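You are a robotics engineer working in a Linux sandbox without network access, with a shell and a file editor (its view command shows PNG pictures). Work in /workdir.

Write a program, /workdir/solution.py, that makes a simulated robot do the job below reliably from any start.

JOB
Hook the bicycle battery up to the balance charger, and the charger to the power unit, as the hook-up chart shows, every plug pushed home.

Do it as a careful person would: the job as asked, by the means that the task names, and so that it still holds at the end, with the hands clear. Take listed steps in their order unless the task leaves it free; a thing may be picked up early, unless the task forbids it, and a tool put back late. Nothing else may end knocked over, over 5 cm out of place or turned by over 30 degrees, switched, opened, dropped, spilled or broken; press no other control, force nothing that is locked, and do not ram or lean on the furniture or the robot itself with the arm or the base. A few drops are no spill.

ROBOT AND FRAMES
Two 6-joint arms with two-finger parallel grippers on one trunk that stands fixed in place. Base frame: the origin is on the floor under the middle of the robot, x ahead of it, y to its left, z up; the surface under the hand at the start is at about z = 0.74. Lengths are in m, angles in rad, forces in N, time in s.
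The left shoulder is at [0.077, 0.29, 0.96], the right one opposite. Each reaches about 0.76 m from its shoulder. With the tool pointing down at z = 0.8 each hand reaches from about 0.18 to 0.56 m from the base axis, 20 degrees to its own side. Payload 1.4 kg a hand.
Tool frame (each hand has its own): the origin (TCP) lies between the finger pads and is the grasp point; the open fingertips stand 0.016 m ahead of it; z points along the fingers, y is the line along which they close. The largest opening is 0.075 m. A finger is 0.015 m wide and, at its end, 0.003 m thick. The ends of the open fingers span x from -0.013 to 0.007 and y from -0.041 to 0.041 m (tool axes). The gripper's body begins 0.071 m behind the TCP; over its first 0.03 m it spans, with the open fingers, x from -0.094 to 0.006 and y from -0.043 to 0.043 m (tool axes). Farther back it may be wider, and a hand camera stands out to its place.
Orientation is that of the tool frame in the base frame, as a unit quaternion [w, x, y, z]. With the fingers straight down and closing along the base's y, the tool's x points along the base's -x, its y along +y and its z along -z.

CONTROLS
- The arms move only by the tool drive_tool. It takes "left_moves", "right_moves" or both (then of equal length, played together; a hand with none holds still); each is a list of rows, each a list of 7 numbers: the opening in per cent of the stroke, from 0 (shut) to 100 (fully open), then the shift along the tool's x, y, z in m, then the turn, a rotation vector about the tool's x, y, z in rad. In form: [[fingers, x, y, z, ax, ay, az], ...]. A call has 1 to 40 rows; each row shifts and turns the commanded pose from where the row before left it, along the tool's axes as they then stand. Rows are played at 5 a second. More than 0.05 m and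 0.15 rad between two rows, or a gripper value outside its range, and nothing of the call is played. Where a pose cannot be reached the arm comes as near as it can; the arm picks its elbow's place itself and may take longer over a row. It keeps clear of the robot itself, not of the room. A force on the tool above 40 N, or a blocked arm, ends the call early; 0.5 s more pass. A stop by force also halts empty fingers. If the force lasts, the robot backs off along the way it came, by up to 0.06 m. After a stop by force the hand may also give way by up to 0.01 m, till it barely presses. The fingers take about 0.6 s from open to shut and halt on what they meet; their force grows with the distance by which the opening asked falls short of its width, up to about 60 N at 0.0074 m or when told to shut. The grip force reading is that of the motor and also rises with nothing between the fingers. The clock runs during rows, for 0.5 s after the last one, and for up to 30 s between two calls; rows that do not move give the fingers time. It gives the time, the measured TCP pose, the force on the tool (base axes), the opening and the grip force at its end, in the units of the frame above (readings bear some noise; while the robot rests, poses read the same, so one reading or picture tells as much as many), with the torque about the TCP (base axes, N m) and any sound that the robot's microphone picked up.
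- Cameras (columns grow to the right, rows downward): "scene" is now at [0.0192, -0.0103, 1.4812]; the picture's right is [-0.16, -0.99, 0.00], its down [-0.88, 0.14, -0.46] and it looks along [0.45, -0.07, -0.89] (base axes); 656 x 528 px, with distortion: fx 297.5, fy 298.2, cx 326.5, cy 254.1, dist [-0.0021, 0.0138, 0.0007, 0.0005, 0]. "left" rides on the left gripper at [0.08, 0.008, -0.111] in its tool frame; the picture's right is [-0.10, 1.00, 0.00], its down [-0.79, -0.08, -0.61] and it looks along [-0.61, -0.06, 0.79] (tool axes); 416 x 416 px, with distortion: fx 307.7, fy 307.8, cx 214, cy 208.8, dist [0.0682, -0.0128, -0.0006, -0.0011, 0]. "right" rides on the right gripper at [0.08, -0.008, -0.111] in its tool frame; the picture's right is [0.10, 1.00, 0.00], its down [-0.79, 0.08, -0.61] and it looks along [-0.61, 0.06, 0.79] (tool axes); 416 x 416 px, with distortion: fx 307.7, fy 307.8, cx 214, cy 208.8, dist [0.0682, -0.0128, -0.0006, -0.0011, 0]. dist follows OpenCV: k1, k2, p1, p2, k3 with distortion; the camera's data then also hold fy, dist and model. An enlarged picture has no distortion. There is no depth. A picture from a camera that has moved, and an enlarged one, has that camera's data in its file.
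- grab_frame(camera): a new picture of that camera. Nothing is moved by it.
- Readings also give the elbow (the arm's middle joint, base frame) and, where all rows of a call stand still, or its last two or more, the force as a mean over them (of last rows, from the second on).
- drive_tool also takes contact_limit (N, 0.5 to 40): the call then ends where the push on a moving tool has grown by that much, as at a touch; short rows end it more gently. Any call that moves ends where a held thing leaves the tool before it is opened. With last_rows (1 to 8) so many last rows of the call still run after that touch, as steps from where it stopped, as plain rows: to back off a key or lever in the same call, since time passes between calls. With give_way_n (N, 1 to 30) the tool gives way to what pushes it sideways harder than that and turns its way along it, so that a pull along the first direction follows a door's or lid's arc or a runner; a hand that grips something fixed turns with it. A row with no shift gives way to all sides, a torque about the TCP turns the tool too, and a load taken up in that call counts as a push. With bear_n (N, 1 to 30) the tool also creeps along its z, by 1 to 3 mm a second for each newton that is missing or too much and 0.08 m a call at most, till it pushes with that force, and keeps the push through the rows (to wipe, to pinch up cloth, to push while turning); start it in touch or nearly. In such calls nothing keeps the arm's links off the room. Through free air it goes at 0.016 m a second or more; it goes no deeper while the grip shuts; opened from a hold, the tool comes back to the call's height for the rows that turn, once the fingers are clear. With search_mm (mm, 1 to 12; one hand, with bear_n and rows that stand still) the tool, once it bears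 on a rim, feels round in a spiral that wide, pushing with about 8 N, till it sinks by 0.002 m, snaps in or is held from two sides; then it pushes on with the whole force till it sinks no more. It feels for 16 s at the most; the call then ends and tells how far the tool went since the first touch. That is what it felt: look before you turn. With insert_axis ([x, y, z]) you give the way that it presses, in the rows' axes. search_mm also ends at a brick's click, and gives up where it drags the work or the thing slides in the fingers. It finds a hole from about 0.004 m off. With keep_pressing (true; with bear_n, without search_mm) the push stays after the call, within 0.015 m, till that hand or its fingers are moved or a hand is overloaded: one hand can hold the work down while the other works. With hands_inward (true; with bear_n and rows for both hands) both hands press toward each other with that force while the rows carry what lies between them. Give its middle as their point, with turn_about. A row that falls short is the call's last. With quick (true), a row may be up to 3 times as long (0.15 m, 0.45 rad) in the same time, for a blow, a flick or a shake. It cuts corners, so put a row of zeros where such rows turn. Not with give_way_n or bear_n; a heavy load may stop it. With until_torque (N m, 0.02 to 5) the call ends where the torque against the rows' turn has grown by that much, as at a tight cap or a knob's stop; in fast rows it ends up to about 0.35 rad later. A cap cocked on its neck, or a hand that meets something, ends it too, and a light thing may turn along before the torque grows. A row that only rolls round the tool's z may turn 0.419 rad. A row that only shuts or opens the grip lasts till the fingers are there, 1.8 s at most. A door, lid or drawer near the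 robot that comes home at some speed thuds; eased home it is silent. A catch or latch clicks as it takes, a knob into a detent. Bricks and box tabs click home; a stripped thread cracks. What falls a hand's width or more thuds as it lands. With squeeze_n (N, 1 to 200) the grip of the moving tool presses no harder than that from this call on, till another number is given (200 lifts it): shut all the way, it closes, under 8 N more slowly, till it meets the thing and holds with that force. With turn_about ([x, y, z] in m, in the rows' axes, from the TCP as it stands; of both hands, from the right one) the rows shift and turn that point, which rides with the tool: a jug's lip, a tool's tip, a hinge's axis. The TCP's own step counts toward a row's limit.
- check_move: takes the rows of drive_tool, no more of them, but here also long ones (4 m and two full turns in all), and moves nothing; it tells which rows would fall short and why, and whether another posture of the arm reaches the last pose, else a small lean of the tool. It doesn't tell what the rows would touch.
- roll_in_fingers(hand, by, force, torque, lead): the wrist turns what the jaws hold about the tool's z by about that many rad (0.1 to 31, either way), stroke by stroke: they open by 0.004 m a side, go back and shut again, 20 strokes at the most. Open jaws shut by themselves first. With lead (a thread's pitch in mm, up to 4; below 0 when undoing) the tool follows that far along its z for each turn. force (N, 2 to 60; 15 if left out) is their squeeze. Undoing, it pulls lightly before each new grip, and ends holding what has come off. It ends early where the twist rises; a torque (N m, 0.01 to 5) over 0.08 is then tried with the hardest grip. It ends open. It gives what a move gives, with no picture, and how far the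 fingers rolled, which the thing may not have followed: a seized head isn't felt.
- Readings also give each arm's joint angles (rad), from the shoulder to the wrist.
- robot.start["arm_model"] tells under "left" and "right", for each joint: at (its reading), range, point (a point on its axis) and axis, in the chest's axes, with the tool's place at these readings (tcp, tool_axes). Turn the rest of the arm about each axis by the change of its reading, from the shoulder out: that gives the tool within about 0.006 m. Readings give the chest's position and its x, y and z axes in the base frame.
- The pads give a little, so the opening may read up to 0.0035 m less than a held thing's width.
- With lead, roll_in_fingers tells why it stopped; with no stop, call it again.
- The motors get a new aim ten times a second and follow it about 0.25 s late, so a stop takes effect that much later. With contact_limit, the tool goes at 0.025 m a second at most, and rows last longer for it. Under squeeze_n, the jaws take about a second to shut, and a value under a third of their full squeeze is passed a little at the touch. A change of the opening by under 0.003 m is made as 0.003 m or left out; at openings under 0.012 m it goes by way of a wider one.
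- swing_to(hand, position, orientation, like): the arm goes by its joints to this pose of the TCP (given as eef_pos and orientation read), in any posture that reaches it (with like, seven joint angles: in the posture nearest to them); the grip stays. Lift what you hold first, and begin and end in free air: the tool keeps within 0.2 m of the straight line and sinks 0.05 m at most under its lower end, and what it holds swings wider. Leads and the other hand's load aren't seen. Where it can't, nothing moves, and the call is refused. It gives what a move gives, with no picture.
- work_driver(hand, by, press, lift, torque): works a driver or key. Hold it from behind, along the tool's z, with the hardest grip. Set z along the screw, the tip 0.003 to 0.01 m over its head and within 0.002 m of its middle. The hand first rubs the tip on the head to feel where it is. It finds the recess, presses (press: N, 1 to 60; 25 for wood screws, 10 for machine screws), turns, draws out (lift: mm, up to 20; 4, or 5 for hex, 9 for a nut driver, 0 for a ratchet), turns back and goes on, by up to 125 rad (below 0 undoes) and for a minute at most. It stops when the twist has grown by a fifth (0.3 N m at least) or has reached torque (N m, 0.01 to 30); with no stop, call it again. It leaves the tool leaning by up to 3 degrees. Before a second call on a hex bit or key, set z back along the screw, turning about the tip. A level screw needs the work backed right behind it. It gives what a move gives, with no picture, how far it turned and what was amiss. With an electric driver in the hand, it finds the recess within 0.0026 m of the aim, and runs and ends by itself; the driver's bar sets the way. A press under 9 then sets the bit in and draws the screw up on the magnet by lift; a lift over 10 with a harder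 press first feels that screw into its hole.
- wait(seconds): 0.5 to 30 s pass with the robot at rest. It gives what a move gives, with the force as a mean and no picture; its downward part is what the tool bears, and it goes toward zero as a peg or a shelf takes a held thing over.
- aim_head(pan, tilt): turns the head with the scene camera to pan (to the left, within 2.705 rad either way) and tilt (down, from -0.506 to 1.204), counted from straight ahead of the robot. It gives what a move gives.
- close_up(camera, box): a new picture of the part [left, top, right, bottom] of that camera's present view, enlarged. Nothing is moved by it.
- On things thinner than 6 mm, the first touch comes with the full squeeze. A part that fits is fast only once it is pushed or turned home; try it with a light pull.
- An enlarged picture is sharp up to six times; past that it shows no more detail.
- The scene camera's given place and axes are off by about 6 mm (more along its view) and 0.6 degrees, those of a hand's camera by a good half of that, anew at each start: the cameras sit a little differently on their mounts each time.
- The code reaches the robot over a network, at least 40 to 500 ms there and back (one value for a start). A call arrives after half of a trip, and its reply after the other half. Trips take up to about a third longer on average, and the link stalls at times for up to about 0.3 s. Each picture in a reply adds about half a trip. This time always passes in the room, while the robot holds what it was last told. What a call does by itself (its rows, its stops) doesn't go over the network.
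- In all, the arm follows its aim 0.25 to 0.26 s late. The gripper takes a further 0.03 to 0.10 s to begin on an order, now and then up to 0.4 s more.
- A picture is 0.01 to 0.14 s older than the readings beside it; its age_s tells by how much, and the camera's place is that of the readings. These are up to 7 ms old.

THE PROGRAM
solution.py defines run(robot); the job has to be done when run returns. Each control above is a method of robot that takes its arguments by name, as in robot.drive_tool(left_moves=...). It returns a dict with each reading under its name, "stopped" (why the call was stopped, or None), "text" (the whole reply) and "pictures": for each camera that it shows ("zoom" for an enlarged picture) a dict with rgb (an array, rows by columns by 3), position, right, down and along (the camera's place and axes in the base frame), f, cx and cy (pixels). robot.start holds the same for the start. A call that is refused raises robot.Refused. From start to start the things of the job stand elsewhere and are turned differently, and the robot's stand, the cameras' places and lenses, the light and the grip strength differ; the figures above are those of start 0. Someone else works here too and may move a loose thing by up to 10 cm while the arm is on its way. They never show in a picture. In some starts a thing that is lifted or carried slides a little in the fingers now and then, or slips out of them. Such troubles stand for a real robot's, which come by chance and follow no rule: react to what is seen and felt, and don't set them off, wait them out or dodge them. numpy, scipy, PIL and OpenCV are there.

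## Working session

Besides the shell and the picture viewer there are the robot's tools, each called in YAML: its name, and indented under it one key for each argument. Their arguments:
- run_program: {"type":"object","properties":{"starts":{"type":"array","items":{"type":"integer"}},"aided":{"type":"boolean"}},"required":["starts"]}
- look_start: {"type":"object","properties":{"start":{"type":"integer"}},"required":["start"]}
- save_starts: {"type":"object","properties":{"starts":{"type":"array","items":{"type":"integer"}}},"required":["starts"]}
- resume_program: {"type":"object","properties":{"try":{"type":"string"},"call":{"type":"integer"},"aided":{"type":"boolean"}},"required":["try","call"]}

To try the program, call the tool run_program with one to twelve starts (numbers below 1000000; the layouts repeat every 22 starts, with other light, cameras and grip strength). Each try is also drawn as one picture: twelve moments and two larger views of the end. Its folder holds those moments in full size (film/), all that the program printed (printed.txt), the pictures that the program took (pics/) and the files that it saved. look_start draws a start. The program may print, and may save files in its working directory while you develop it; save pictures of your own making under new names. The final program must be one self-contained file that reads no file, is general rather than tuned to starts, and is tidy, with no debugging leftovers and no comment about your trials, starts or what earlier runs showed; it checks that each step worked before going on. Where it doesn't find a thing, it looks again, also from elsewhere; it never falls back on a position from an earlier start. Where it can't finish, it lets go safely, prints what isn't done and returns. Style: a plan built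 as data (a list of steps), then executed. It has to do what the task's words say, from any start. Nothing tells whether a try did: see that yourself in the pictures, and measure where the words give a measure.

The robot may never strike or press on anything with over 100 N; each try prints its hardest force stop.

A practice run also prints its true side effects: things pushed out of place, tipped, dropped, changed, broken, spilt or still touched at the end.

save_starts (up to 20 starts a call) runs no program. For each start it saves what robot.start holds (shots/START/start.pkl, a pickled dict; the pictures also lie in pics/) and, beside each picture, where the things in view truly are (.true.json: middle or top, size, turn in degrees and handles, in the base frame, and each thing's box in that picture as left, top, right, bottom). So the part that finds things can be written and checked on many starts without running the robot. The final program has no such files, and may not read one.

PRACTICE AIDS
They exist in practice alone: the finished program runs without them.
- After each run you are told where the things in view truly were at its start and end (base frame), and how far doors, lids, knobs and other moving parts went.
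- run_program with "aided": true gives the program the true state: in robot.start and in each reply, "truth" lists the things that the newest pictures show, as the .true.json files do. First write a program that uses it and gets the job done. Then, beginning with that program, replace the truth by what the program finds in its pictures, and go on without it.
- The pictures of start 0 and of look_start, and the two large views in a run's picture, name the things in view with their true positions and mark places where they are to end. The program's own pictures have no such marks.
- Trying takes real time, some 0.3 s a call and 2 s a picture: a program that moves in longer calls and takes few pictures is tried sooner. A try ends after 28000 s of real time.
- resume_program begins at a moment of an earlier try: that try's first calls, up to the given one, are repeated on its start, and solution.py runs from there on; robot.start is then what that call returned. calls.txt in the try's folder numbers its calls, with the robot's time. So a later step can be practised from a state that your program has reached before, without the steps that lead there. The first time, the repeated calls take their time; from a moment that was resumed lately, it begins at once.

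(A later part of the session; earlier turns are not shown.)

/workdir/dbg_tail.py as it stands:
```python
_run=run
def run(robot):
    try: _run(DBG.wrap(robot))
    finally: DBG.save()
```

```bash
cd /workdir; ls; wc -l src/*.py; cat build.sh
```

```text
__pycache__
ba.py
ba2.py
build.sh
cam.py
dbg_head.py
dbg_tail.py
dev.py
dr.py
ds1.pkl
e1.py
e2.py
e3.py
ed.py
exp_head.py
kin.py
lay.py
lib.py
mont.py
nt.sh
pd.py
pics
pj.py
rs.py
runs
sh.py
shots
solution.py
src
start0
sv.py
t1.out
t1.py
t2.py
v
   65 src/a_geom.py
  115 src/b_shapes.py
  190 src/c_vision.py
  133 src/d_arm.py
  203 src/e_hand.py
  190 src/f_survey.py
  227 src/g_job.py
 1123 total
#!/bin/bash
# ./build.sh dev [extra.py]  |  ./build.sh final
cd /workdir
if [ "$1" = final ]; then cat src/*.py | grep -v '#dbg' > solution.py
else cat dbg_head.py src/*.py $2 dbg_tail.py > solution.py; fi
python3 -m py_compile solution.py && wc -l solution.py
```

```bash
cd /workdir; cat src/a_geom.py src/b_shapes.py
```

```text
"""Hooks the battery up to the balance charger, and the charger to the power unit."""
import collections
import itertools

import cv2
import numpy as np
from scipy.spatial.transform import Rotation

MM = 0.001
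DEG = np.pi / 180
BENCH = 0.74


class Trouble(Exception):
    """A step did not work."""


# ---------------------------------------------------------------- poses

def pose(shift=(0, 0, 0), turn=(0, 0, 0)):
    """4 x 4 pose from a shift and a rotation vector."""
    T = np.eye(4)
    T[:3, :3] = cv2.Rodrigues(np.array(turn, float))[0]
    T[:3, 3] = shift
    return T


def inverse(T):
    return np.linalg.inv(T)


def apply(T, points):
    return np.asarray(points) @ T[:3, :3].T + T[:3, 3]


def turn_of(T):
    return Rotation.from_matrix(T[:3, :3]).as_rotvec()


def offset(A, B):
    """Shift and turn that lead from pose A to pose B, in A's axes."""
    D = inverse(A) @ B
    return np.r_[D[:3, 3], turn_of(D)]


def yaw_of(T):
    return np.arctan2(T[1, 0], T[0, 0])


def spread(shift_mm, turn_deg):
    """Standard deviations of a pose's six freedoms."""
    return np.r_[np.broadcast_to(shift_mm, 3) * MM, np.broadcast_to(turn_deg, 3) * DEG]


def hand_pose(position, yaw, tilt):
    """Tool pose with the fingers down, tilted forward, and closing across the heading."""
    return pose(position, (0, 0, yaw)) @ pose(turn=(0, np.pi - tilt, 0))


def raised(T, height):
    return pose((0, 0, height)) @ T


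def first(item):
    return item[0]


# ---------------------------------------------------------------- shapes
# A shape is a list of convex parts (tint, points). A later part hides the outline of an
# earlier one, and parts of one tint merge. A tint weighs red, green and blue so that the
# sum is higher inside the part than around it.

TINTS = {
    "red": (1.0, -0.5, -0.5),
    "yellow": (0.5, 0.5, -1.0),
    "brass": (0.1, 1.2, -1.3),
    "white": (0.5, 0.5, 0.5),
    "black": (-0.33, -0.33, -0.33),
    "green": (-1.5, 2.0, -0.5),
    "blue": (-1.2, 0.0, 1.2),
    "grey": (-1.4, -0.4, 1.0),
}
FINGERTIP = np.array([6, 0, 16.5]) * MM     # the corner that comes nearest to the bench


def block(x, y, z, rounding=0.0):
    """Points of a box with rounded edges, from its three ranges in mm."""
    ways = np.array([w for w in itertools.product((-1, 0, 1), repeat=3) if any(w)], float)
    ways /= np.linalg.norm(ways, axis=1, keepdims=True)
    corners = np.array(list(itertools.product(*[(a + rounding, b - rounding) for a, b in (x, y, z)])))
    return np.unique((corners[:, None] + rounding * ways).reshape(-1, 3), axis=0) * MM


def lathe(sides, *rings):
    """Points of a prism along x, from rings (x, radius) in mm."""
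    angles = (np.arange(sides) + 0.5) * 2 * np.pi / sides
    return np.array([(x, r * np.cos(a), r * np.sin(a)) for x, r in rings for a in angles]) * MM


class Plug:
    """A kind of plug. Its frame is where it is gripped, x along the pin, z up."""

    def __init__(self, colour, length, width, nose):
        self.colour, self.width, self.nose = colour, width * MM, nose[0] * MM
        self.round = len(nose) == 2
        rear, front, tip = -9, length - 9, length - 9 + nose[0]
        self.tip = pose((tip * MM, 0, 0))
        if self.round:
            self.shape = [("brass", lathe(16, (front, nose[1] / 2), (tip - 2, nose[1] / 2), (tip, 1))),
                          (colour, lathe(8, (front, 6.4), (rear + 3.3, 6.4), (rear, 4.2)))]
        else:
            y, z = nose[1] / 2, nose[2] / 2
            self.shape = [(colour, block((front, tip), (-y, y), (-z, z))),
                          (colour, block((rear, front), (-width / 2, width / 2), (-5.85, 5.85), 1.25))]
        self.shape += [("black", lathe(12, (rear, 3.7), (rear - 7, 2.9))),
                       (None, lathe(8, (rear - 7, 2.8), (rear - 14, 3.2)))]
        self.core = np.array([(x, y * width, 0) for x in range(rear + 3, front - 2, 2) for y in (-0.3, 0, 0.3)]) * MM

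    def at_depth(self, depth):
        """Its pose in a socket's frame with the tip this far in."""
        return pose((depth, 0, 0)) @ inverse(self.tip)


PLUGS = {
    "red": Plug("red", 30, 11.8, nose=(15, 3.9)),
    "black": Plug("black", 30, 11.8, nose=(15, 3.9)),
    "yellow": Plug("yellow", 26, 17.9, nose=(8, 14, 6.6)),
    "white": Plug("white", 26, 21, nose=(7, 17, 3.9)),
}
HOLES = {"yellow": (15.0, 7.7), "white": (18.7, 5.3)}
SOCKET_HEIGHT = 20.0


class Device:
    """A box with sockets. Its frame is on the bench under the middle of its front, x inward."""

    def __init__(self, tint, width, height, rim, sockets):
        self.bounds = np.array([(0, -width / 2, 0), (100, width / 2, height)]) * MM
        self.sockets = {colour: pose((0, y * MM, SOCKET_HEIGHT * MM)) for colour, y in sockets.items()}
        self.shape = [(tint, block((0, 100), (-width / 2, width / 2), (-0.3, height - 0.3), 4.2))]
        for colour, socket in self.sockets.items():
            y, z = np.array([16.0, 10.95]) - {"white": 0.05, "black": rim + 0.45}.get(colour, rim)
            self.shape.append((colour, apply(socket, block((0, 0), (-y, y), (-z, z)))))
            if colour in HOLES:
                y, z = np.array(HOLES[colour]) / 2
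                hole = block((0, 0), (-y, y), (-z, z))
            else:
                hole = lathe(20, (0, 2.0))
            self.shape.append(("hole", apply(socket, hole)))


TINTS["hole"] = TINTS["black"]
DEVICES = {
    "power unit": Device("green", 130, 70, 0.45, {"red": 28, "black": -28}),
    "charger": Device("blue", 230, 42, 0.1, {"red": 81, "black": 27, "yellow": -27, "white": -81}),
    "battery": Device("grey", 140, 80, 0.5, {"yellow": 28, "white": -28}),
}


def hand_shape(gap):
    """The fingertips, the fingers and the gripper's body in the tool frame."""
    tip = [(6, 0, 16), (-5, 0, 16), (6, 2.5, 17.1), (6, 3.2, 15.7), (6, 6.9, -5), (6, 0, -5), (-23.8, 0.3, -5)]
    root = [(6, 6.9, -5), (6, 0, -5), (-23.8, 0, -5), (-50, -0.5, -38), (7, 25, -54), (7, 28, -71),
            (7, 0, -71), (-90, 0, -71)]
    parts = []
    for tint, points in (("black", tip), (None, root)):
        finger = np.array(points) * MM + (0, gap / 2, 0)
        parts += [(tint, finger), (tint, finger * (1, -1, 1))]
    return parts + [(None, block((-94, 7), (-55, 55), (-110, -62)))]


def grasp_pose(tilt, shift=0.0):
    """The tool's pose in a plug's frame, with the fingertips on the bench beside it."""
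    return hand_pose((shift - 4 * MM, 0, -5.4 * MM), 0, tilt) @ pose(-FINGERTIP)


def hand_points(gap):
    """Points all over the fingers, the gripper's body and the camera."""
    parts = [points for _, points in hand_shape(gap)] + [block((60, 100), (-30, 30), (-140, -98))]
    return np.concatenate([np.linspace(a, b, 15) for points in parts for a, b in itertools.combinations(points, 2)])
```

```bash
cd /workdir; cat src/d_arm.py
```

```text
# ---------------------------------------------------------------- arms

STIFFNESS = np.array([80, 80, np.inf, 80, 10, 10, 10])      # of the joints, N m / rad
STICKING = np.array([3, 15, 0, 6, 6, 8, 5]) * 1e-3          # lead that a joint needs to keep moving, rad
CREEP = np.array([3, 1.2, 1, 3, 5, 1.5, 1.5]) * 1e-3        # way over which that lead builds up, rad
STROKE = 75 * MM


class Arm:
    """Moves one arm, making up for the offsets, friction and softness of its joints."""

    def __init__(self, robot, side):
        self.robot, self.side = robot, side
        self.model = {key: np.array(value, float) for key, value in robot.start["arm_model"][side].items()}
        self.chest = np.array(robot.start["chest position"])
        self.offsets, self.sag = np.zeros(7), np.zeros(7)
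        self.read(robot.start)
        self.aim, self.opening = self.joints, self.gap

    def kinematics(self, joints):
        """The tool's pose and its Jacobian."""
        T, axes, points = pose(self.chest), [], []
        for axis, point, angle in zip(self.model["axis"], self.model["point"], joints - self.model["at"]):
            axes.append(T[:3, :3] @ axis)
            points.append(apply(T, point))
            T = T @ pose(point, axis * angle) @ pose(-point)
        T = T @ pose(self.model["tcp"], turn_of(self.model["tool_axes"].T))
        return T, np.vstack([np.cross(axes, T[:3, 3] - points).T, np.transpose(axes)])

    def joints_for(self, target):
        """Joint angles that come nearest to this pose, and how far they miss it."""
        joints, weights = self.joints, np.array([1, 1, 1, 0.3, 0.3, 0.3])
        for _ in range(40):
            T, J = self.kinematics(joints)
            miss = weights * np.r_[(target - T)[:3, 3], turn_of(target @ inverse(T))]
            if np.linalg.norm(miss) < 1e-5:
                break
            J = J * weights[:, None]
            step = J.T @ np.linalg.solve(J @ J.T + 1e-4 * np.eye(6), miss)
            joints = np.clip(joints + step / max(1, abs(step).max() / 0.3), *self.model["range"].T + self.offsets)
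        return joints, np.linalg.norm(miss)

    def read(self, reply):
        self.reply, self.gap = reply, reply[self.side + "_finger_gap"]
        joints = np.array(reply[self.side + "_joint angles"])
        T, J = self.kinematics(joints)
        self.joints = joints + np.linalg.pinv(J[:3]) @ (reply[self.side + "_eef_pos"] - T[:3, 3]) + self.offsets
        self.tool = self.kinematics(self.joints)[0]

    def correct(self, tool):
        """Takes note of where the tool is seen to be."""
        change = self.joints_for(tool)[0] - self.joints
        self.offsets, self.aim = self.offsets + change, self.aim + change
        self.read(self.reply)

    def rows(self, aims):
        path = [self.kinematics(aim - self.offsets)[0] for aim in [self.aim, *aims]]
        fingers = float(np.clip(100 * self.opening / STROKE, 0, 100))
        return {self.side + "_moves": [[fingers] + offset(a, b).tolist() for a, b in zip(path, path[1:])]}

    def reaches(self, *targets):
        """Whether the arm gets to all these poses, short of being stretched out or meeting the robot."""
        goals, misses = zip(*map(self.joints_for, targets))
        if max(misses) > 1 * MM or min(goal[3] for goal in goals) < 0.6:
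            return False
        text = self.robot.check_move(**self.rows(goals))["text"]
        DBG.p("check", text)  #dbg
        return "every row is in reach" in text

    def drive(self, aims):
        """Plays one row for each set of joint angles."""
        for start in range(0, len(aims), 40):
            part = aims[start:start + 40]
            self.read(self.robot.drive_tool(**self.rows(part)))
            self.aim = part[-1]
            DBG.drive(self, self.aim, len(part))  #dbg
            if self.reply["stopped"] or "out of reach" in self.reply["text"]:
                self.aim = self.joints
            if self.reply["stopped"]:
                raise Trouble(self.reply["stopped"])

    def ramp(self, *aims, pace=0.045):
        """Leads the joints' aim evenly through new ones."""
        rows = []
        for start, end in zip((self.aim,) + aims, aims):
            rows += list(np.linspace(start, end, int(abs(end - start).max() / pace) + 2)[1:])
        self.drive(rows + rows[-1:])

    def lead_for(self, change):
        """How far the aim has to run ahead of each joint for it to make this change."""
        return self.sag + STICKING * np.tanh(change / CREEP)

    def move(self, *targets, speed=0.15):
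        """Goes through free air along straight lines."""
        goals = [self.joints]
        for start, end in zip((self.tool,) + targets, targets):
            way = offset(start, end)
            count = int(max(np.linalg.norm(way[:3]), 0.3 * np.linalg.norm(way[3:])) / (0.2 * speed)) + 1
            for part in np.linspace(0, way, count + 1)[1:]:
                goal, miss = self.joints_for(start @ pose(part[:3], part[3:]))
                goals.append(goal)
            if miss > 10 * MM:
                raise Trouble(f"the {self.side} arm does not reach that far")
        aims = [goal + self.lead_for(goal - before) for before, goal in zip(goals, goals[1:])]
        self.drive([(self.aim + aims[0]) / 2, *aims, aims[-1]])
        self.aim = self.joints + np.clip(self.aim - self.joints, -STICKING - 0.012, STICKING + 0.012)
        if np.linalg.norm((self.tool - targets[-1])[:3, 3]) > 25 * MM:
            raise Trouble(f"the {self.side} arm did not get there")

    def settle(self, target, tolerance=0.7 * MM, tries=4):
        """Creeps to a pose close by."""
        goal = self.joints_for(target)[0]
        for _ in range(tries):
            if np.linalg.norm(offset(self.tool, target) * (1, 1, 1, 0.03, 0.03, 0.03)) < tolerance:
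                break
            change = goal - self.joints
            self.ramp(goal + self.lead_for(change))
            rest = goal - self.joints
            self.sag = np.clip(self.sag + np.where(rest * change > 0, 0.6, 0.25) * rest, -0.03, 0.03)
            DBG.p("   settle", (self.tool - target)[:3, 3] * 1e3)  #dbg

    def press(self, target, line, *forces, pace=0.005):
        """Goes for a pose and bears on what is in the way with each force in turn, along the line's x axis."""
        goal = self.joints_for(target)[0]
        J = self.kinematics(goal)[1]
        give = J.T @ np.r_[line[:3, 0], np.cross((line - target)[:3, 3], line[:3, 0])] / STIFFNESS
        self.ramp(*[goal + self.lead_for(goal - self.joints) + force * give for force in forces], pace=pace)

    def grip(self, opening):
        self.opening = opening
        self.drive([self.aim] * 2)
```

```bash
cd /workdir; cat src/e_hand.py
```

```text
# ---------------------------------------------------------------- hands

PARKING = {"left": hand_pose((0.22, 0.43, 1.03), 0, 20 * DEG), "right": hand_pose((0.26, -0.32, 1.03), 0, 20 * DEG)}
DOWNWARD = pose(turn=(0, np.pi / 2, 0))
PUSHES = ((8, 0.045), (14, 0.045), (20, 0.045), (25, 0.07), (30, 0.1), (34, 0.1))      # N, rad a row


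class Hand(Arm):
    """An arm with its camera and the plug that it holds."""

    def __init__(self, robot, side):
        super().__init__(robot, side)
        self.camera = Camera(robot, side)
        self.mount = inverse(self.tool) @ camera_pose(self.camera.lens)
        self.plug, self.held = None, None

    def view(self, T, radius, hide_fingers=True):
        view = self.camera.view(self.tool @ self.mount, T[:3, 3], radius)
        if hide_fingers:
            view.cover(hand_shape(self.plug.width if self.plug else self.gap), self.tool, 0.5 * MM)
        return view

    def find_mount(self):
        """Where the camera sits on the hand, from where it sees the fingertips, and how sure that is."""
        view, shape = self.view(self.tool @ pose(FINGERTIP), self.gap / 2 + 18 * MM, False), hand_shape(self.gap)
        guesses = [pose(view.camera[:3, 2] * depth * MM) @ self.tool for depth in range(-12, 13, 2)]
        share, T = max([view.fit(shape, T, self.tool, spread(5, 0.3))
                        for _, T in view.search(shape, guesses, 12 * MM, 2)[:3]], key=first)
        DBG.p("fingers", share, offset(self.tool, T)[:3] * 1e3); DBG.show(view, [(shape, T)], "fingers %.2f" % share)  #dbg
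        view.cover(shape, T)
        self.camera.balance(view)
        return share, inverse(T) @ view.camera

    def find_device(self, shape, expected, socket, radius):
        """The pose of a device as this hand sees it."""
        view = self.view(expected @ socket, radius)
        if self.plug:
            view.cover(self.plug.shape, self.tool @ self.held)
        fits = [view.fit(shape, expected, expected, spread(10, 0.5))]
        if fits[0][0] < 0.85:
            guesses = [view.camera @ pose((0, 0, depth * MM), (0, 0, roll * DEG)) @ inverse(view.camera)
                       @ expected @ pose(turn=(0, pitch * DEG, 0))
                       for depth in (-12, 0, 12) for roll in (-6, -3, 0, 3, 6) for pitch in (-4, 0, 4)]
            fits += [view.fit(shape, T, expected, spread(15, (2, 1, 2)), (10, 8, 6, 4, 3, 2, 1.5, 1.5))
                     for _, T in view.search(shape, guesses, radius / 3, 4)[:3]]
        share, T = max(fits, key=first)
        DBG.p("device", share, offset(expected @ socket, T @ socket) / spread(1, 1)); DBG.show(view, [(shape, T)], "device %.2f" % share)  #dbg
        if share < 0.45:
            raise Trouble("the device is not where it was seen")
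        return T

    def find_plug(self, plug, expected, reach, least=0.3):
        """The pose of a plug that is to be gripped."""
        view = self.view(expected, 25 * MM + reach)
        guesses = [pose(view.camera[:3, 2] * depth * reach) @ expected @ pose(turn=(0, 0, yaw * DEG))
                   for depth in (-0.5, 0, 0.5) for yaw in (-10, -5, 0, 5, 10)]
        fits = [view.fit(plug.shape, T, expected, spread((10, 10, 2), (0.5, 0.5, 5)))[1]
                for _, T in view.search(plug.shape, guesses, reach, 4)[:3]]
        score, T = max([(view.likeness(plug.shape, T) * (0.6 + 0.4 * view.colouring(plug, T)), T) for T in fits],
                       key=first)
        DBG.p("plug", score, offset(expected, T) / spread(1, 1)); DBG.show(view, [(plug.shape, T)], "plug %.2f" % score)  #dbg
        if score < least:
            raise Trouble(f"the {plug.colour} plug is not where it was seen")
        return T

    def find_held(self):
        """Measures how the plug sits between the fingers, and follows it if it has slid."""
        shape, expected = self.plug.shape, self.tool @ self.held
        view = self.view(expected, 30 * MM)
        guesses = [expected @ pose((x * MM, 0, 0), (0, pitch * DEG, 0)) for pitch in range(-24, 25, 4) for x in (-5, 0, 5)]
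        slid_share, slid = max([view.fit(shape, guess, expected, spread((1, 0.5, 1), (0.3, 5, 0.3)))
                                for _, guess in view.search(shape, guesses, 10 * MM, 3)[:3]], key=first)
        share, T = max([view.fit(shape, guess, expected, spread((2, 0.5, 0.05), (0.3, 3, 0.3)))
                        for guess in [slid] + [expected @ pose((x * MM, 0, 0)) for x in (-3, 0, 3)]], key=first)
        DBG.p("held", share, offset(expected, T) / spread(1, 1), "slid", slid_share, offset(expected, slid) / spread(1, 1), self.gap * 1e3)  #dbg
        if slid_share > share + 0.12:
            share, T = slid_share, slid
            DBG.p("SLID")  #dbg
        DBG.show(view, [(shape, T)], "held %.2f" % share)  #dbg
        if share < 0.4 or not self.grips(self.plug):
            raise Trouble(f"the {self.plug.colour} plug has slipped")
        self.held = inverse(self.tool) @ T

    def grips(self, plug):
        return -2.5 * MM < self.gap - plug.width < 0.3 * MM

    def take(self, plug, T, grasp, margin, on_bench=True):
        """Comes down on a plug, looking on the way, and grips it."""
        self.opening = plug.width + 2 * margin
        self.move(raised(T @ grasp, 70 * MM), raised(T @ grasp, 32 * MM))
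        T = self.find_plug(plug, T, 25 * MM, 0.42)
        for _ in range(3):
            self.move(raised(T @ grasp, 16 * MM), speed=0.04)
            self.settle(raised(T @ grasp, 15 * MM), 1.5 * MM, 2)
            T = self.find_plug(plug, T, 8 * MM)
            self.move(raised(T @ grasp, 2 * MM), speed=0.03)
            if on_bench:
                self.press(raised(T @ grasp, -3 * MM), T @ DOWNWARD, 2)
            else:
                self.settle(T @ grasp, 1 * MM)
            T = self.find_plug(plug, T, 6 * MM)
            miss = offset(T, self.tool @ inverse(grasp))
            DBG.p("grasp miss", miss / spread(1, 1))  #dbg
            if abs(miss[0]) < 5 * MM and abs(miss[1]) < margin and miss[2] < 5 * MM:
                break
        else:
            raise Trouble(f"the fingers do not get round the {plug.colour} plug")
        self.grip(0)
        DBG.p("gap", self.gap * 1e3)  #dbg
        if not self.grips(plug):
            raise Trouble(f"the fingers have not closed on the {plug.colour} plug alone")
        self.plug, self.held = plug, inverse(grasp)
        if on_bench:
            self.move(raised(self.tool, 15 * MM), speed=0.05)
        self.find_held()

    def carry(self, T):
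        """Takes the plug over the other leads, and well in front of the devices, to this pose."""
        here = self.tool @ self.held
        tops = [raised(place, BENCH + 45 * MM - place[2, 3]) for place in (here, T)]
        back = pose((min(T[0, 3] - here[0, 3], 0), 0, 0)) @ tops[0]
        self.move(*[place @ inverse(self.held) for place in (tops[0], back, tops[1], T)], speed=0.08)

    def lay(self, T):
        """Lays the plug on the bench."""
        if np.linalg.norm((self.tool @ self.held - T)[:2, 3]) > 50 * MM:
            self.carry(raised(T, 6 * MM))
        else:
            self.move(raised(T, 6 * MM) @ inverse(self.held), speed=0.04)
        self.press(raised(T, -3 * MM) @ inverse(self.held), T @ DOWNWARD, 1.5)
        self.let_go()

    def let_go(self):
        self.ramp(self.joints + self.sag)
        self.plug = None
        self.grip(self.gap + 9 * MM)

    def park(self):
        """Goes up and out of the head camera's way."""
        if abs(offset(self.tool, PARKING[self.side])[:3]).max() > 20 * MM:
            if self.tool[2, 3] < BENCH + 0.1:
                self.move(pose((-8 * MM, 0, 40 * MM)) @ self.tool, speed=0.06)
            self.move(raised(self.tool, max(BENCH + 0.13 - self.tool[2, 3], 0)), PARKING[self.side], speed=0.18)


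class Insertion:
    """Guides the plug in a hand into a socket by the hand's camera."""

    def __init__(self, hand, shape, device, socket):
        self.hand, self.shape, self.device, self.socket = hand, shape, device, socket
        self.look(130 * MM)

    def look(self, radius=85 * MM):
        """Finds the device anew; notes how deep the tip is and how far off the socket's axis."""
        self.device = self.hand.find_device(self.shape, self.device, self.socket, radius)
        self.mouth = self.device @ self.socket
        self.depth, *self.aside = offset(self.mouth, self.hand.tool @ self.hand.held @ self.hand.plug.tip)[:3]
        DBG.p("   tip", offset(self.mouth, self.hand.tool @ self.hand.held @ self.hand.plug.tip) / spread(1, 1))  #dbg

    def tool_at(self, depth, rise=0.0):
        return raised(self.mouth, rise) @ self.hand.plug.at_depth(depth) @ inverse(self.hand.held)

    def enter(self, rise):
        """Lines the tip up just before the socket and sets it in. Tells whether it stayed on the axis."""
        self.hand.move(self.tool_at(-12 * MM, rise), speed=0.04)
        self.look()
        for _ in range(5):
            self.hand.settle(self.tool_at(-4 * MM, rise), tries=3)
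            self.look()
            if np.hypot(self.aside[0], self.aside[1] - rise) < 0.9 * MM:
                break
        self.hand.press(self.tool_at(4 * MM, rise), self.mouth, 0)
        self.hand.press(self.tool_at(5 * MM, rise), self.mouth, 3)
        self.look()
        return np.hypot(*self.aside) < 3 * MM

    def push_home(self):
        """Pushes in strokes of growing force till the plug snaps in. Tells whether it is home."""
        nose = self.hand.plug.nose
        for force, pace in PUSHES:
            for _ in range(5):
                before = self.mouth
                try:
                    self.hand.press(self.tool_at(nose), self.mouth, force, 3, pace=pace)
                except Trouble:     # while the plug is held, a stop only ends the stroke
                    if not self.hand.grips(self.hand.plug):
                        raise
                DBG.p("PUSH", force)  #dbg
                if "snap" in self.hand.reply["text"]:
                    return True
                self.look()
                if np.hypot(*self.aside) > 3 * MM or (force > 10 and self.depth < 1 * MM):
                    return False
                device_slid = offset(before, self.mouth)[0] > 10 * MM
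                if not device_slid:
                    break
        return self.depth > nose - 2.5 * MM

    def back_off(self):
        self.hand.press(self.tool_at(self.depth), self.mouth, 0)
        self.hand.move(self.tool_at(-10 * MM), self.tool_at(-40 * MM, 5 * MM), speed=0.04)
```

```bash
cd /workdir; cat src/c_vision.py
```

```text
# ---------------------------------------------------------------- vision

BENCH_GREY = 120


def camera_pose(picture):
    return pose(picture["position"], turn_of(np.column_stack([picture[k] for k in ("right", "down", "along")])))


class View:
    """A picture without distortion, its camera's pose, and the pixels known to be covered."""

    def __init__(self, rgb, focal, centre, camera):
        self.rgb = cv2.GaussianBlur(rgb.astype(np.float32), (0, 0), 0.7)
        self.focal, self.centre, self.camera = focal, np.array(centre, float), camera
        self.covered = np.zeros(rgb.shape[:2], np.uint8)
        self.maps = {}

    def project(self, points):
        local = apply(inverse(self.camera), points)
        return self.centre + self.focal * local[..., :2] / np.maximum(local[..., 2:], 0.01)

    def cover(self, shape, T, margin=1.0 * MM):
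        """Marks the pixels that this shape takes up."""
        self.maps = {}
        for _, points in shape:
            points = apply(T, points)
            hull = cv2.convexHull(self.project(points).round().astype(np.int32))
            width = 2 * margin * self.focal / np.linalg.norm(points.mean(0) - self.camera[:3, 3])
            cv2.fillConvexPoly(self.covered, hull, 1)
            cv2.polylines(self.covered, [hull], True, 1, int(width) + 1)

    def shows(self, pixels):
        u, v = pixels.round().astype(int).T
        rows, columns = self.covered.shape
        inside = (u > 2) & (v > 2) & (u < columns - 3) & (v < rows - 3)
        return inside & (self.covered[v.clip(0, rows - 1), u.clip(0, columns - 1)] == 0)

    def colours_at(self, pixels):
        u, v = pixels.round().astype(int).clip(0, np.array(self.rgb.shape[1::-1]) - 1).T
        return self.rgb[v, u]

    def outline(self, shape, T, spacing):
        """Samples along the shape's outline: points in its frame, pixels, outward normals, tints."""
        hulls = []
        for _, points in shape:
            pixels = self.project(apply(T, points))
            order = cv2.convexHull(pixels.astype(np.float32), returnPoints=False)[:, 0]
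            sides = np.roll(pixels[order], -1, 0) - pixels[order]
            lengths = np.linalg.norm(sides, axis=1) + 1e-9
            hulls.append((points[order], pixels[order], sides[:, ::-1] * (1, -1) / lengths[:, None], lengths))
        samples = []
        for i, (tint, _) in enumerate(shape):
            if tint is None:
                continue
            corners, _, normals, lengths = hulls[i]
            ends = np.cumsum(lengths)
            count = int(np.clip(ends[-1] / spacing, 8, 160))
            way = (np.arange(count) + 0.5) * ends[-1] / count
            side = np.searchsorted(ends, way)
            rest = ((ends[side] - way) / lengths[side])[:, None]
            points = rest * corners[side] + (1 - rest) * np.roll(corners, -1, 0)[side]
            pixels = self.project(apply(T, points))
            free = np.ones(count, bool)
            for j, (other, _) in enumerate(shape):
                if j > i or (j < i and other == tint):
                    free &= ((pixels[:, None] - hulls[j][1]) * hulls[j][2]).sum(2).max(1) > 1.0
            samples.append((points[free], pixels[free], normals[side][free], np.full(free.sum(), tint, object)))
        return [np.concatenate(column) for column in zip(*samples)]

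    def edge_maps(self, tint, cell):
        """For 16 directions, how clearly an edge of this tint passes near each cell of the picture."""
        if (tint, cell) not in self.maps:
            small = cv2.resize(self.rgb, None, fx=1 / cell, fy=1 / cell, interpolation=cv2.INTER_AREA)
            value = small @ np.float32(TINTS[tint])
            light = cv2.blur(small.mean(2), (3, 3)) + 10
            slope = [cv2.Sobel(value, -1, *d, scale=-0.25) / light for d in ((1, 0), (0, 1))]
            size = np.hypot(*slope) + 1e-6
            covered = cv2.resize(self.covered, small.shape[1::-1], interpolation=cv2.INTER_NEAREST) > 0
            maps = []
            for angle in np.arange(16) * np.pi / 8:
                agreement = np.maximum(slope[0] * np.cos(angle) + slope[1] * np.sin(angle), 0) / size
                clear = (size ** 2 / (size ** 2 + 0.18 ** 2) * agreement ** 4).astype(np.float32)
                clear[covered] = 0.25
                maps.append(0.7 * cv2.dilate(clear, np.ones((3, 3))) + 0.3 * clear)
            self.maps[tint, cell] = maps
        return self.maps[tint, cell]

    def search(self, shape, guesses, reach, cell):
        """Slides each guessed pose across the view by up to reach. Gives (score, pose), best first."""
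        found = []
        for T in guesses:
            metres = cell * apply(inverse(self.camera), T[:3, 3])[2] / self.focal
            r = int(np.clip(reach / metres, 1, 90))
            _, pixels, normals, tints = self.outline(shape, T, 2 * cell)
            directions = np.round(np.arctan2(normals[:, 1], normals[:, 0]) * 8 / np.pi).astype(int) % 16
            score = np.zeros((2 * r + 1, 2 * r + 1), np.float32)
            for (u, v), direction, tint in zip((pixels // cell).astype(int) - r, directions, tints):
                part = self.edge_maps(tint, cell)[direction][max(v, 0):max(v + 2 * r + 1, 0),
                                                             max(u, 0):max(u + 2 * r + 1, 0)]
                score[max(-v, 0):, max(-u, 0):][:part.shape[0], :part.shape[1]] += part - 0.25
            v, u = np.unravel_index(score.argmax(), score.shape)
            shift = self.camera[:3, :2] @ (u - r, v - r) * metres
            found.append((score[v, u] / len(pixels) + 0.25, pose(shift) @ T))
        return sorted(found, key=lambda item: -item[0])

    def edges_near(self, pixels, normals, tints, window):
        """Distance along each normal to the likeliest edge of its tint, and that edge's clearness."""
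        steps = np.arange(-int(2 * window) - 3, int(2 * window) + 4)
        along = normals[:, ::-1] * (1, -1)
        colours = 0
        for aside in (-1.5, 0, 1.5):
            grid = ((pixels + aside * along)[:, None] + steps[:, None] * normals[:, None]).astype(np.float32)
            colours = colours + cv2.remap(self.rgb, grid, None, cv2.INTER_LINEAR,
                                          borderMode=cv2.BORDER_REPLICATE) / 3
        value = (colours * np.array([TINTS[t] for t in tints])[:, None]).sum(2)
        drop = value[:, :-2] - value[:, 2:]
        drop = np.maximum(drop, -0.6 * drop * (tints == "white")[:, None])      # white may lie in shadow
        before, here, after = drop[:, :-2], drop[:, 1:-1], drop[:, 2:]
        contrast = np.maximum(here, 0) / (colours.mean(2)[:, 2:-2] + 10)
        clear = contrast ** 2 / (contrast ** 2 + 0.15 ** 2) * (here >= before) * (here > after)
        best = np.arange(len(pixels)), (clear * np.exp(-0.5 * (steps[2:-2] / window) ** 2)).argmax(1)
        bend = np.minimum(before[best] - 2 * here[best] + after[best], -1e-6)
        return steps[2:-2][best[1]] + np.clip(0.5 * (before[best] - after[best]) / bend, -0.5, 0.5), clear[best]

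    def fit(self, shape, T, prior, sigma, windows=(6, 4, 3, 2, 1.5, 1.5)):
        """Lays the outline on the picture's edges. Gives the share of it that fits, and the pose."""
        share = 0.0
        for window in windows:
            samples = self.outline(shape, T, 3)
            points, pixels, normals, tints = [column[self.shows(samples[1])] for column in samples]
            if len(points) < 12:
                return 0.0, T
            distance, clear = self.edges_near(pixels, normals, tints, window)
            edges = pixels + distance[:, None] * normals

            def misses(trial):
                return ((self.project(apply(trial, points)) - edges) * normals).sum(1)

            slopes = np.column_stack([(misses(T @ pose(d[:3], d[3:])) - misses(T)) / 1e-5
                                      for d in np.eye(6) * 1e-5])
            for _ in range(4):
                miss = misses(T)
                weighted = slopes.T * (clear ** 2 / (1 + (miss / (0.6 * window)) ** 2) ** 2)
                step = -np.linalg.solve(weighted @ slopes + np.diag(sigma ** -2.0),
                                        weighted @ miss - offset(T, prior) / sigma ** 2)
                T = T @ pose(step[:3], step[3:])
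            share = np.mean((abs(misses(T)) < 1.3) & (clear > 0.25))
        return share, T

    def likeness(self, shape, T):
        """From 0 to 1, how well the picture has this shape's outline at this pose."""
        _, pixels, normals, tints = self.outline(shape, T, 2)
        distance, clear = self.edges_near(pixels, normals, tints, 1.5)
        return np.mean((abs(distance) < 1.3) * np.minimum(2 * clear, 1) * self.shows(pixels))

    def colouring(self, plug, T):
        """From 0 to 1, how well the picture has this plug's colour at this pose."""
        return np.sqrt(np.mean(has_colour(self.colours_at(self.project(apply(T, plug.core))), plug.colour)))


def has_colour(rgb, colour):
    """Whether pixels have the colour of this lead."""
    r, g, b = np.moveaxis(rgb / BENCH_GREY, -1, 0)
    plain = rgb.max(-1) < 1.5 * rgb.min(-1)
    return {"red": r > 1.8 * g, "yellow": (g > 1.6 * b) & (r > g),
            "white": plain & (g > 0.8), "black": plain & (g < 0.7)}[colour]


class Camera:
    """Takes enlarged pictures, with their colours balanced on the grey of the bench."""

    def __init__(self, robot, name):
        self.robot, self.name, self.lens = robot, name, robot.start["pictures"][name]
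        self.gains = np.ones(3)

    def view(self, place, point, radius):
        """What lies around a point, seen by the camera at this place."""
        x, y, z = apply(inverse(place), point)
        size = np.array(self.lens["rgb"].shape[1::-1])
        half = size * min(self.lens["f"] * radius / z / size[0], 0.5)
        middle = np.clip(np.array([x, y]) * self.lens["f"] / z + (self.lens["cx"], self.lens["cy"]), half, size - half)
        box = np.r_[middle - half, middle + half].round().astype(int).tolist()
        picture = self.robot.close_up(camera=self.name, box=box)["pictures"]["zoom"]
        return View(picture["rgb"] * self.gains, picture["f"], (picture["cx"], picture["cy"]), place)

    def balance(self, view):
        self.gains *= BENCH_GREY / np.median(view.rgb[view.covered == 0], axis=0)
```

```bash
cd /workdir; cat src/f_survey.py
```

```text
# ---------------------------------------------------------------- survey of the bench

PLUG_HEIGHT = 6 * MM
LEAD_LENGTH = 0.35
AREA = np.array([(0.15, -0.50), (0.78, 0.58)])
GRAIN = 0.7 * MM


def flat(x, y, height, yaw):
    """A level pose at this height over the bench."""
    return pose((x, y, BENCH + height), (0, 0, yaw))


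def plan_view(views):
    """Joins views from one place into one that looks straight down; later ones lie on top."""
    place = views[0].camera[:3, 3]
    camera = pose(place, np.array([1, -1, 0]) * np.pi / np.sqrt(2))
    focal, centre = (place[2] - BENCH) / GRAIN, (AREA[1] - place[:2])[::-1] / GRAIN
    rays = camera[:3, :3] @ np.column_stack([np.eye(3, 2), [*-centre, focal]])
    rgb = np.zeros((*((AREA[1] - AREA[0]) / GRAIN).astype(int), 3), np.float32)
    for view in views:
        warp = np.column_stack([view.focal * np.eye(3, 2), [*view.centre, 1]]) @ view.camera[:3, :3].T @ rays
        cv2.warpPerspective(view.rgb, warp, rgb.shape[1::-1], rgb, cv2.INTER_LINEAR | cv2.WARP_INVERSE_MAP,
                            cv2.BORDER_TRANSPARENT)
    return View(rgb, focal, centre, camera)


def bow(A, B):
    """Points along the bow that a lead takes between plugs at these two poses."""
    t = np.linspace(0, 1, 120)[:, None]
    weights = np.hstack([(1 - t) ** 3, 3 * t * (1 - t) ** 2, 3 * t ** 2 * (1 - t), t ** 3])
    for reach in np.arange(0.03, 0.3, 0.01):
        handle = np.array([(-9 * MM, 0, 0), (-reach, 0, 0)])
        points = weights @ np.vstack([apply(A, handle), apply(B, handle[::-1])])
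        if np.linalg.norm(np.diff(points, axis=0), axis=1).sum() > LEAD_LENGTH:
            break
    return points


def room(points, plug, T, stretch=(-18 * MM, 28 * MM)):
    """How far these points stay from a stretch of a plug that lies at this pose."""
    x, y, _ = apply(inverse(T), points).T
    return np.hypot(x - x.clip(*stretch), np.maximum(abs(y) - plug.width / 2, 0)).min(initial=1.0)


class Survey:
    """What the head's camera shows. Sockets, and the plugs meant for them, go by (device, colour)."""

    def __init__(self, views, least, earlier):
        self.view, self.least = plan_view(views), least
        self.devices, self.depths, self.plugs = {}, {}, {}
        for name in ("charger", "power unit", "battery"):
            self.find_device(name, [earlier.devices[name]] if earlier else [])
        behind = self.view.project(apply(self.devices["charger"], (0.11, 0, 0)))[1]
        self.view.covered[:max(int(behind), 0)] = 1
        for colour, plug in PLUGS.items():
            empty = [key for key in self.ends(colour) if key not in self.depths]
            self.pair_off(empty, self.find_loose(plug, len(empty)))
        self.loose = {key: T for key, T in self.plugs.items() if key not in self.depths}
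        self.leads = self.find_leads()
        DBG.show(self.view, [(self.shape_of(n), T) for n, T in self.devices.items()] + [(PLUGS[c].shape, T) for (_, c), T in self.plugs.items()], "survey", self.leads.values())  #dbg

    @staticmethod
    def ends(colour):
        return [(name, colour) for name, device in DEVICES.items() if colour in device.sockets]

    def socket(self, key):
        return self.devices[key[0]] @ DEVICES[key[0]].sockets[key[1]]

    def home(self, key):
        """The pose of the plug when it is home."""
        return self.socket(key) @ PLUGS[key[1]].at_depth(PLUGS[key[1]].nose)

    def is_home(self, key):
        return self.depths.get(key, 0) > PLUGS[key[1]].nose - 2 * MM

    def shape_of(self, name):
        """A device's shape, with the plugs in its sockets hiding parts of it."""
        return DEVICES[name].shape + [
            (None, apply(socket @ PLUGS[colour].at_depth(self.depths[name, colour]), points))
            for colour, socket in DEVICES[name].sockets.items() if (name, colour) in self.depths
            for _, points in PLUGS[colour].shape[1:]]

    def other_leads(self, colour):
        return np.vstack([points for other, points in self.leads.items() if other != colour])

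    def touching(self, key):
        """The colours of the other leads that lie on this loose plug or hard beside it."""
        return [colour for colour, points in self.leads.items()
                if colour != key[1] and key in self.loose and room(points, PLUGS[key[1]], self.loose[key]) < 6 * MM]

    def lead_after(self, key, T):
        """How a lead will lie once this plug of it is at a new pose."""
        twin, = set(self.ends(key[1])) - {key}
        return bow(T, self.plugs.get(twin, self.home(twin)))

    def buried_by(self, key, T):
        """The loose plugs that a lead will lie on, or close beside, once this plug of it is at a new pose."""
        lead = self.lead_after(key, T)
        return [other for other, place in self.loose.items() if other != key
                and room(lead[:30] if other[1] == key[1] else lead, PLUGS[other[1]], place) < 14 * MM]

    def clearance(self, tool, gap):
        """How near the hand comes to a device."""
        points = hand_points(gap)
        local = {name: apply(inverse(T) @ tool, points) for name, T in self.devices.items()}
        return min(np.maximum(DEVICES[name].bounds[0] - p, p - DEVICES[name].bounds[1]).max(1).min()
                   for name, p in local.items())

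    def on_level(self, pixels, height):
        """The points at this height over the bench that these pixels show."""
        depth = self.view.camera[2, 3] - BENCH - height
        return apply(self.view.camera, np.insert((pixels - self.view.centre) / self.view.focal, 2, 1, -1) * depth)

    def levelled(self, T, height):
        """Moves a pose along the line of sight to its known height."""
        return flat(*self.on_level(self.view.project(T[:3, 3]), height)[:2], height, yaw_of(T))

    def find_device(self, name, hints):
        """Finds a device and the plugs in its sockets."""
        view, shape = self.view, DEVICES[name].shape
        guesses = [flat(x, y, 0, yaw * DEG) for x in (0.41, 0.52) for y in np.arange(-0.35, 0.5, 0.1)
                   for yaw in range(-28, 29, 7)]
        fits = [view.fit(shape, T, T, spread(8, (0.5, 0.5, 3))) for T in hints]
        for T in hints + [T for _, T in view.search(shape, guesses, 70 * MM, 7)[:5]]:
            T = view.search(shape, [T @ pose(turn=(0, 0, yaw * DEG)) for yaw in range(-8, 9, 2)], 20 * MM, 3)[0][1]
            fits.append(view.fit(shape, T, T, spread(8, (0.5, 0.5, 3))))
        DBG.p("fits", name, np.array([(s, T[1, 3]) for s, T in fits]).ravel())  #dbg
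        T = max(fits, key=first)[1]
        for _ in range(2):
            share, T = view.fit(self.shape_of(name), T, T, spread(3, (0.5, 0.5, 1)), (3, 2, 1.5))
            self.devices[name] = self.levelled(T, 0)
            for colour in DEVICES[name].sockets:
                self.find_seated((name, colour))
        DBG.p("survey", name, share, T[:2, 3] * 1e3, yaw_of(T) / DEG, {k[1]: round(float(d) * 1e3, 1) for k, d in self.depths.items() if k[0] == name})  #dbg
        if share < 0.45:
            raise Trouble(f"the {name} is not to be seen")
        view.cover(self.shape_of(name), T)

    def find_seated(self, key):
        """Notes how deep a plug sits in this socket, if there is one."""
        plug, socket = PLUGS[key[1]], self.socket(key)
        guesses = [socket @ plug.at_depth(depth) for depth in np.arange(plug.nose, 0, -3 * MM)]
        fits = [self.view.fit(plug.shape[1:], T, T, spread((3, 1, 0.1), (0.1, 0.1, 2)), (3, 2, 1.5)) for T in guesses]
        score, T = max([(self.view.likeness(plug.shape[1:], T) * self.view.colouring(plug, T), T) for _, T in fits],
                       key=first)
        depth = offset(socket, T @ plug.tip)[0]
        DBG.p("  socket", plug.colour, score, offset(socket, T @ plug.tip)[:2] * 1e3) if score > .2 else 0  #dbg
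        if score > 0.42 and depth > -2 * MM:
            self.plugs[key], self.depths[key] = T, depth

    def find_loose(self, plug, count):
        """Poses of up to so many plugs of this kind that lie on the bench."""
        guesses = [flat(x, y, PLUG_HEIGHT, yaw * DEG) for x in (0.3, 0.5) for y in np.arange(-0.38, 0.5, 0.21)
                   for yaw in range(0, 360, 10)]
        found = []
        for _ in range(count):
            fits = [self.view.fit(plug.shape, T, T, spread((5, 5, 0.5), (2, 2, 8)), (4, 3, 2, 1.5))[1]
                    for _, T in self.view.search(plug.shape, guesses, 110 * MM, 3)[:8]]
            score, T = max([(self.view.likeness(plug.shape, T) * self.view.colouring(plug, T), T) for T in fits],
                           key=first)
            DBG.p("  loose", plug.colour, score, T[:2, 3] * 1e3, yaw_of(T) / DEG)  #dbg
            if score > self.least:
                found.append(self.levelled(T, PLUG_HEIGHT))
                self.view.cover(plug.shape, T, 2 * MM)
        return found

    def pair_off(self, empty, plugs):
        """Gives each loose plug one of the empty sockets, so that the ways are short."""
        def way(keys):
            return sum(((self.socket(key) - T)[:2, 3] ** 2).sum() for key, T in zip(keys, plugs))

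        self.plugs.update(zip(min(itertools.permutations(empty), key=way), plugs))

    def find_leads(self):
        """For each colour, points all over its lead and its plugs."""
        rgb = self.view.rgb[::3, ::3]
        light = rgb.mean(2) / (cv2.medianBlur(rgb.mean(2).clip(0, 255).astype(np.uint8), 15) + 1.0)
        plain, free = rgb.max(2) < 1.4 * rgb.min(2) + 5, self.view.covered[::3, ::3] == 0
        marks = {"red": has_colour(rgb, "red"), "black": plain & (light < 0.55),
                 "yellow": has_colour(rgb, "yellow"), "white": plain & (light > 1.22)}
        leads = {}
        for colour, mark in marks.items():
            blobs = cv2.connectedComponents(cv2.dilate(np.uint8(mark & free), np.ones((2, 2))))[1] * (mark & free)
            pixels = 3 * np.argwhere((blobs > 0) & (np.bincount(blobs.ravel())[blobs] > 16))[:, ::-1]
            leads[colour] = np.vstack([self.on_level(pixels, 9 * MM)] + [
                apply(T, PLUGS[colour].core * 1.4) for key, T in self.plugs.items() if key[1] == colour])
        return leads
```

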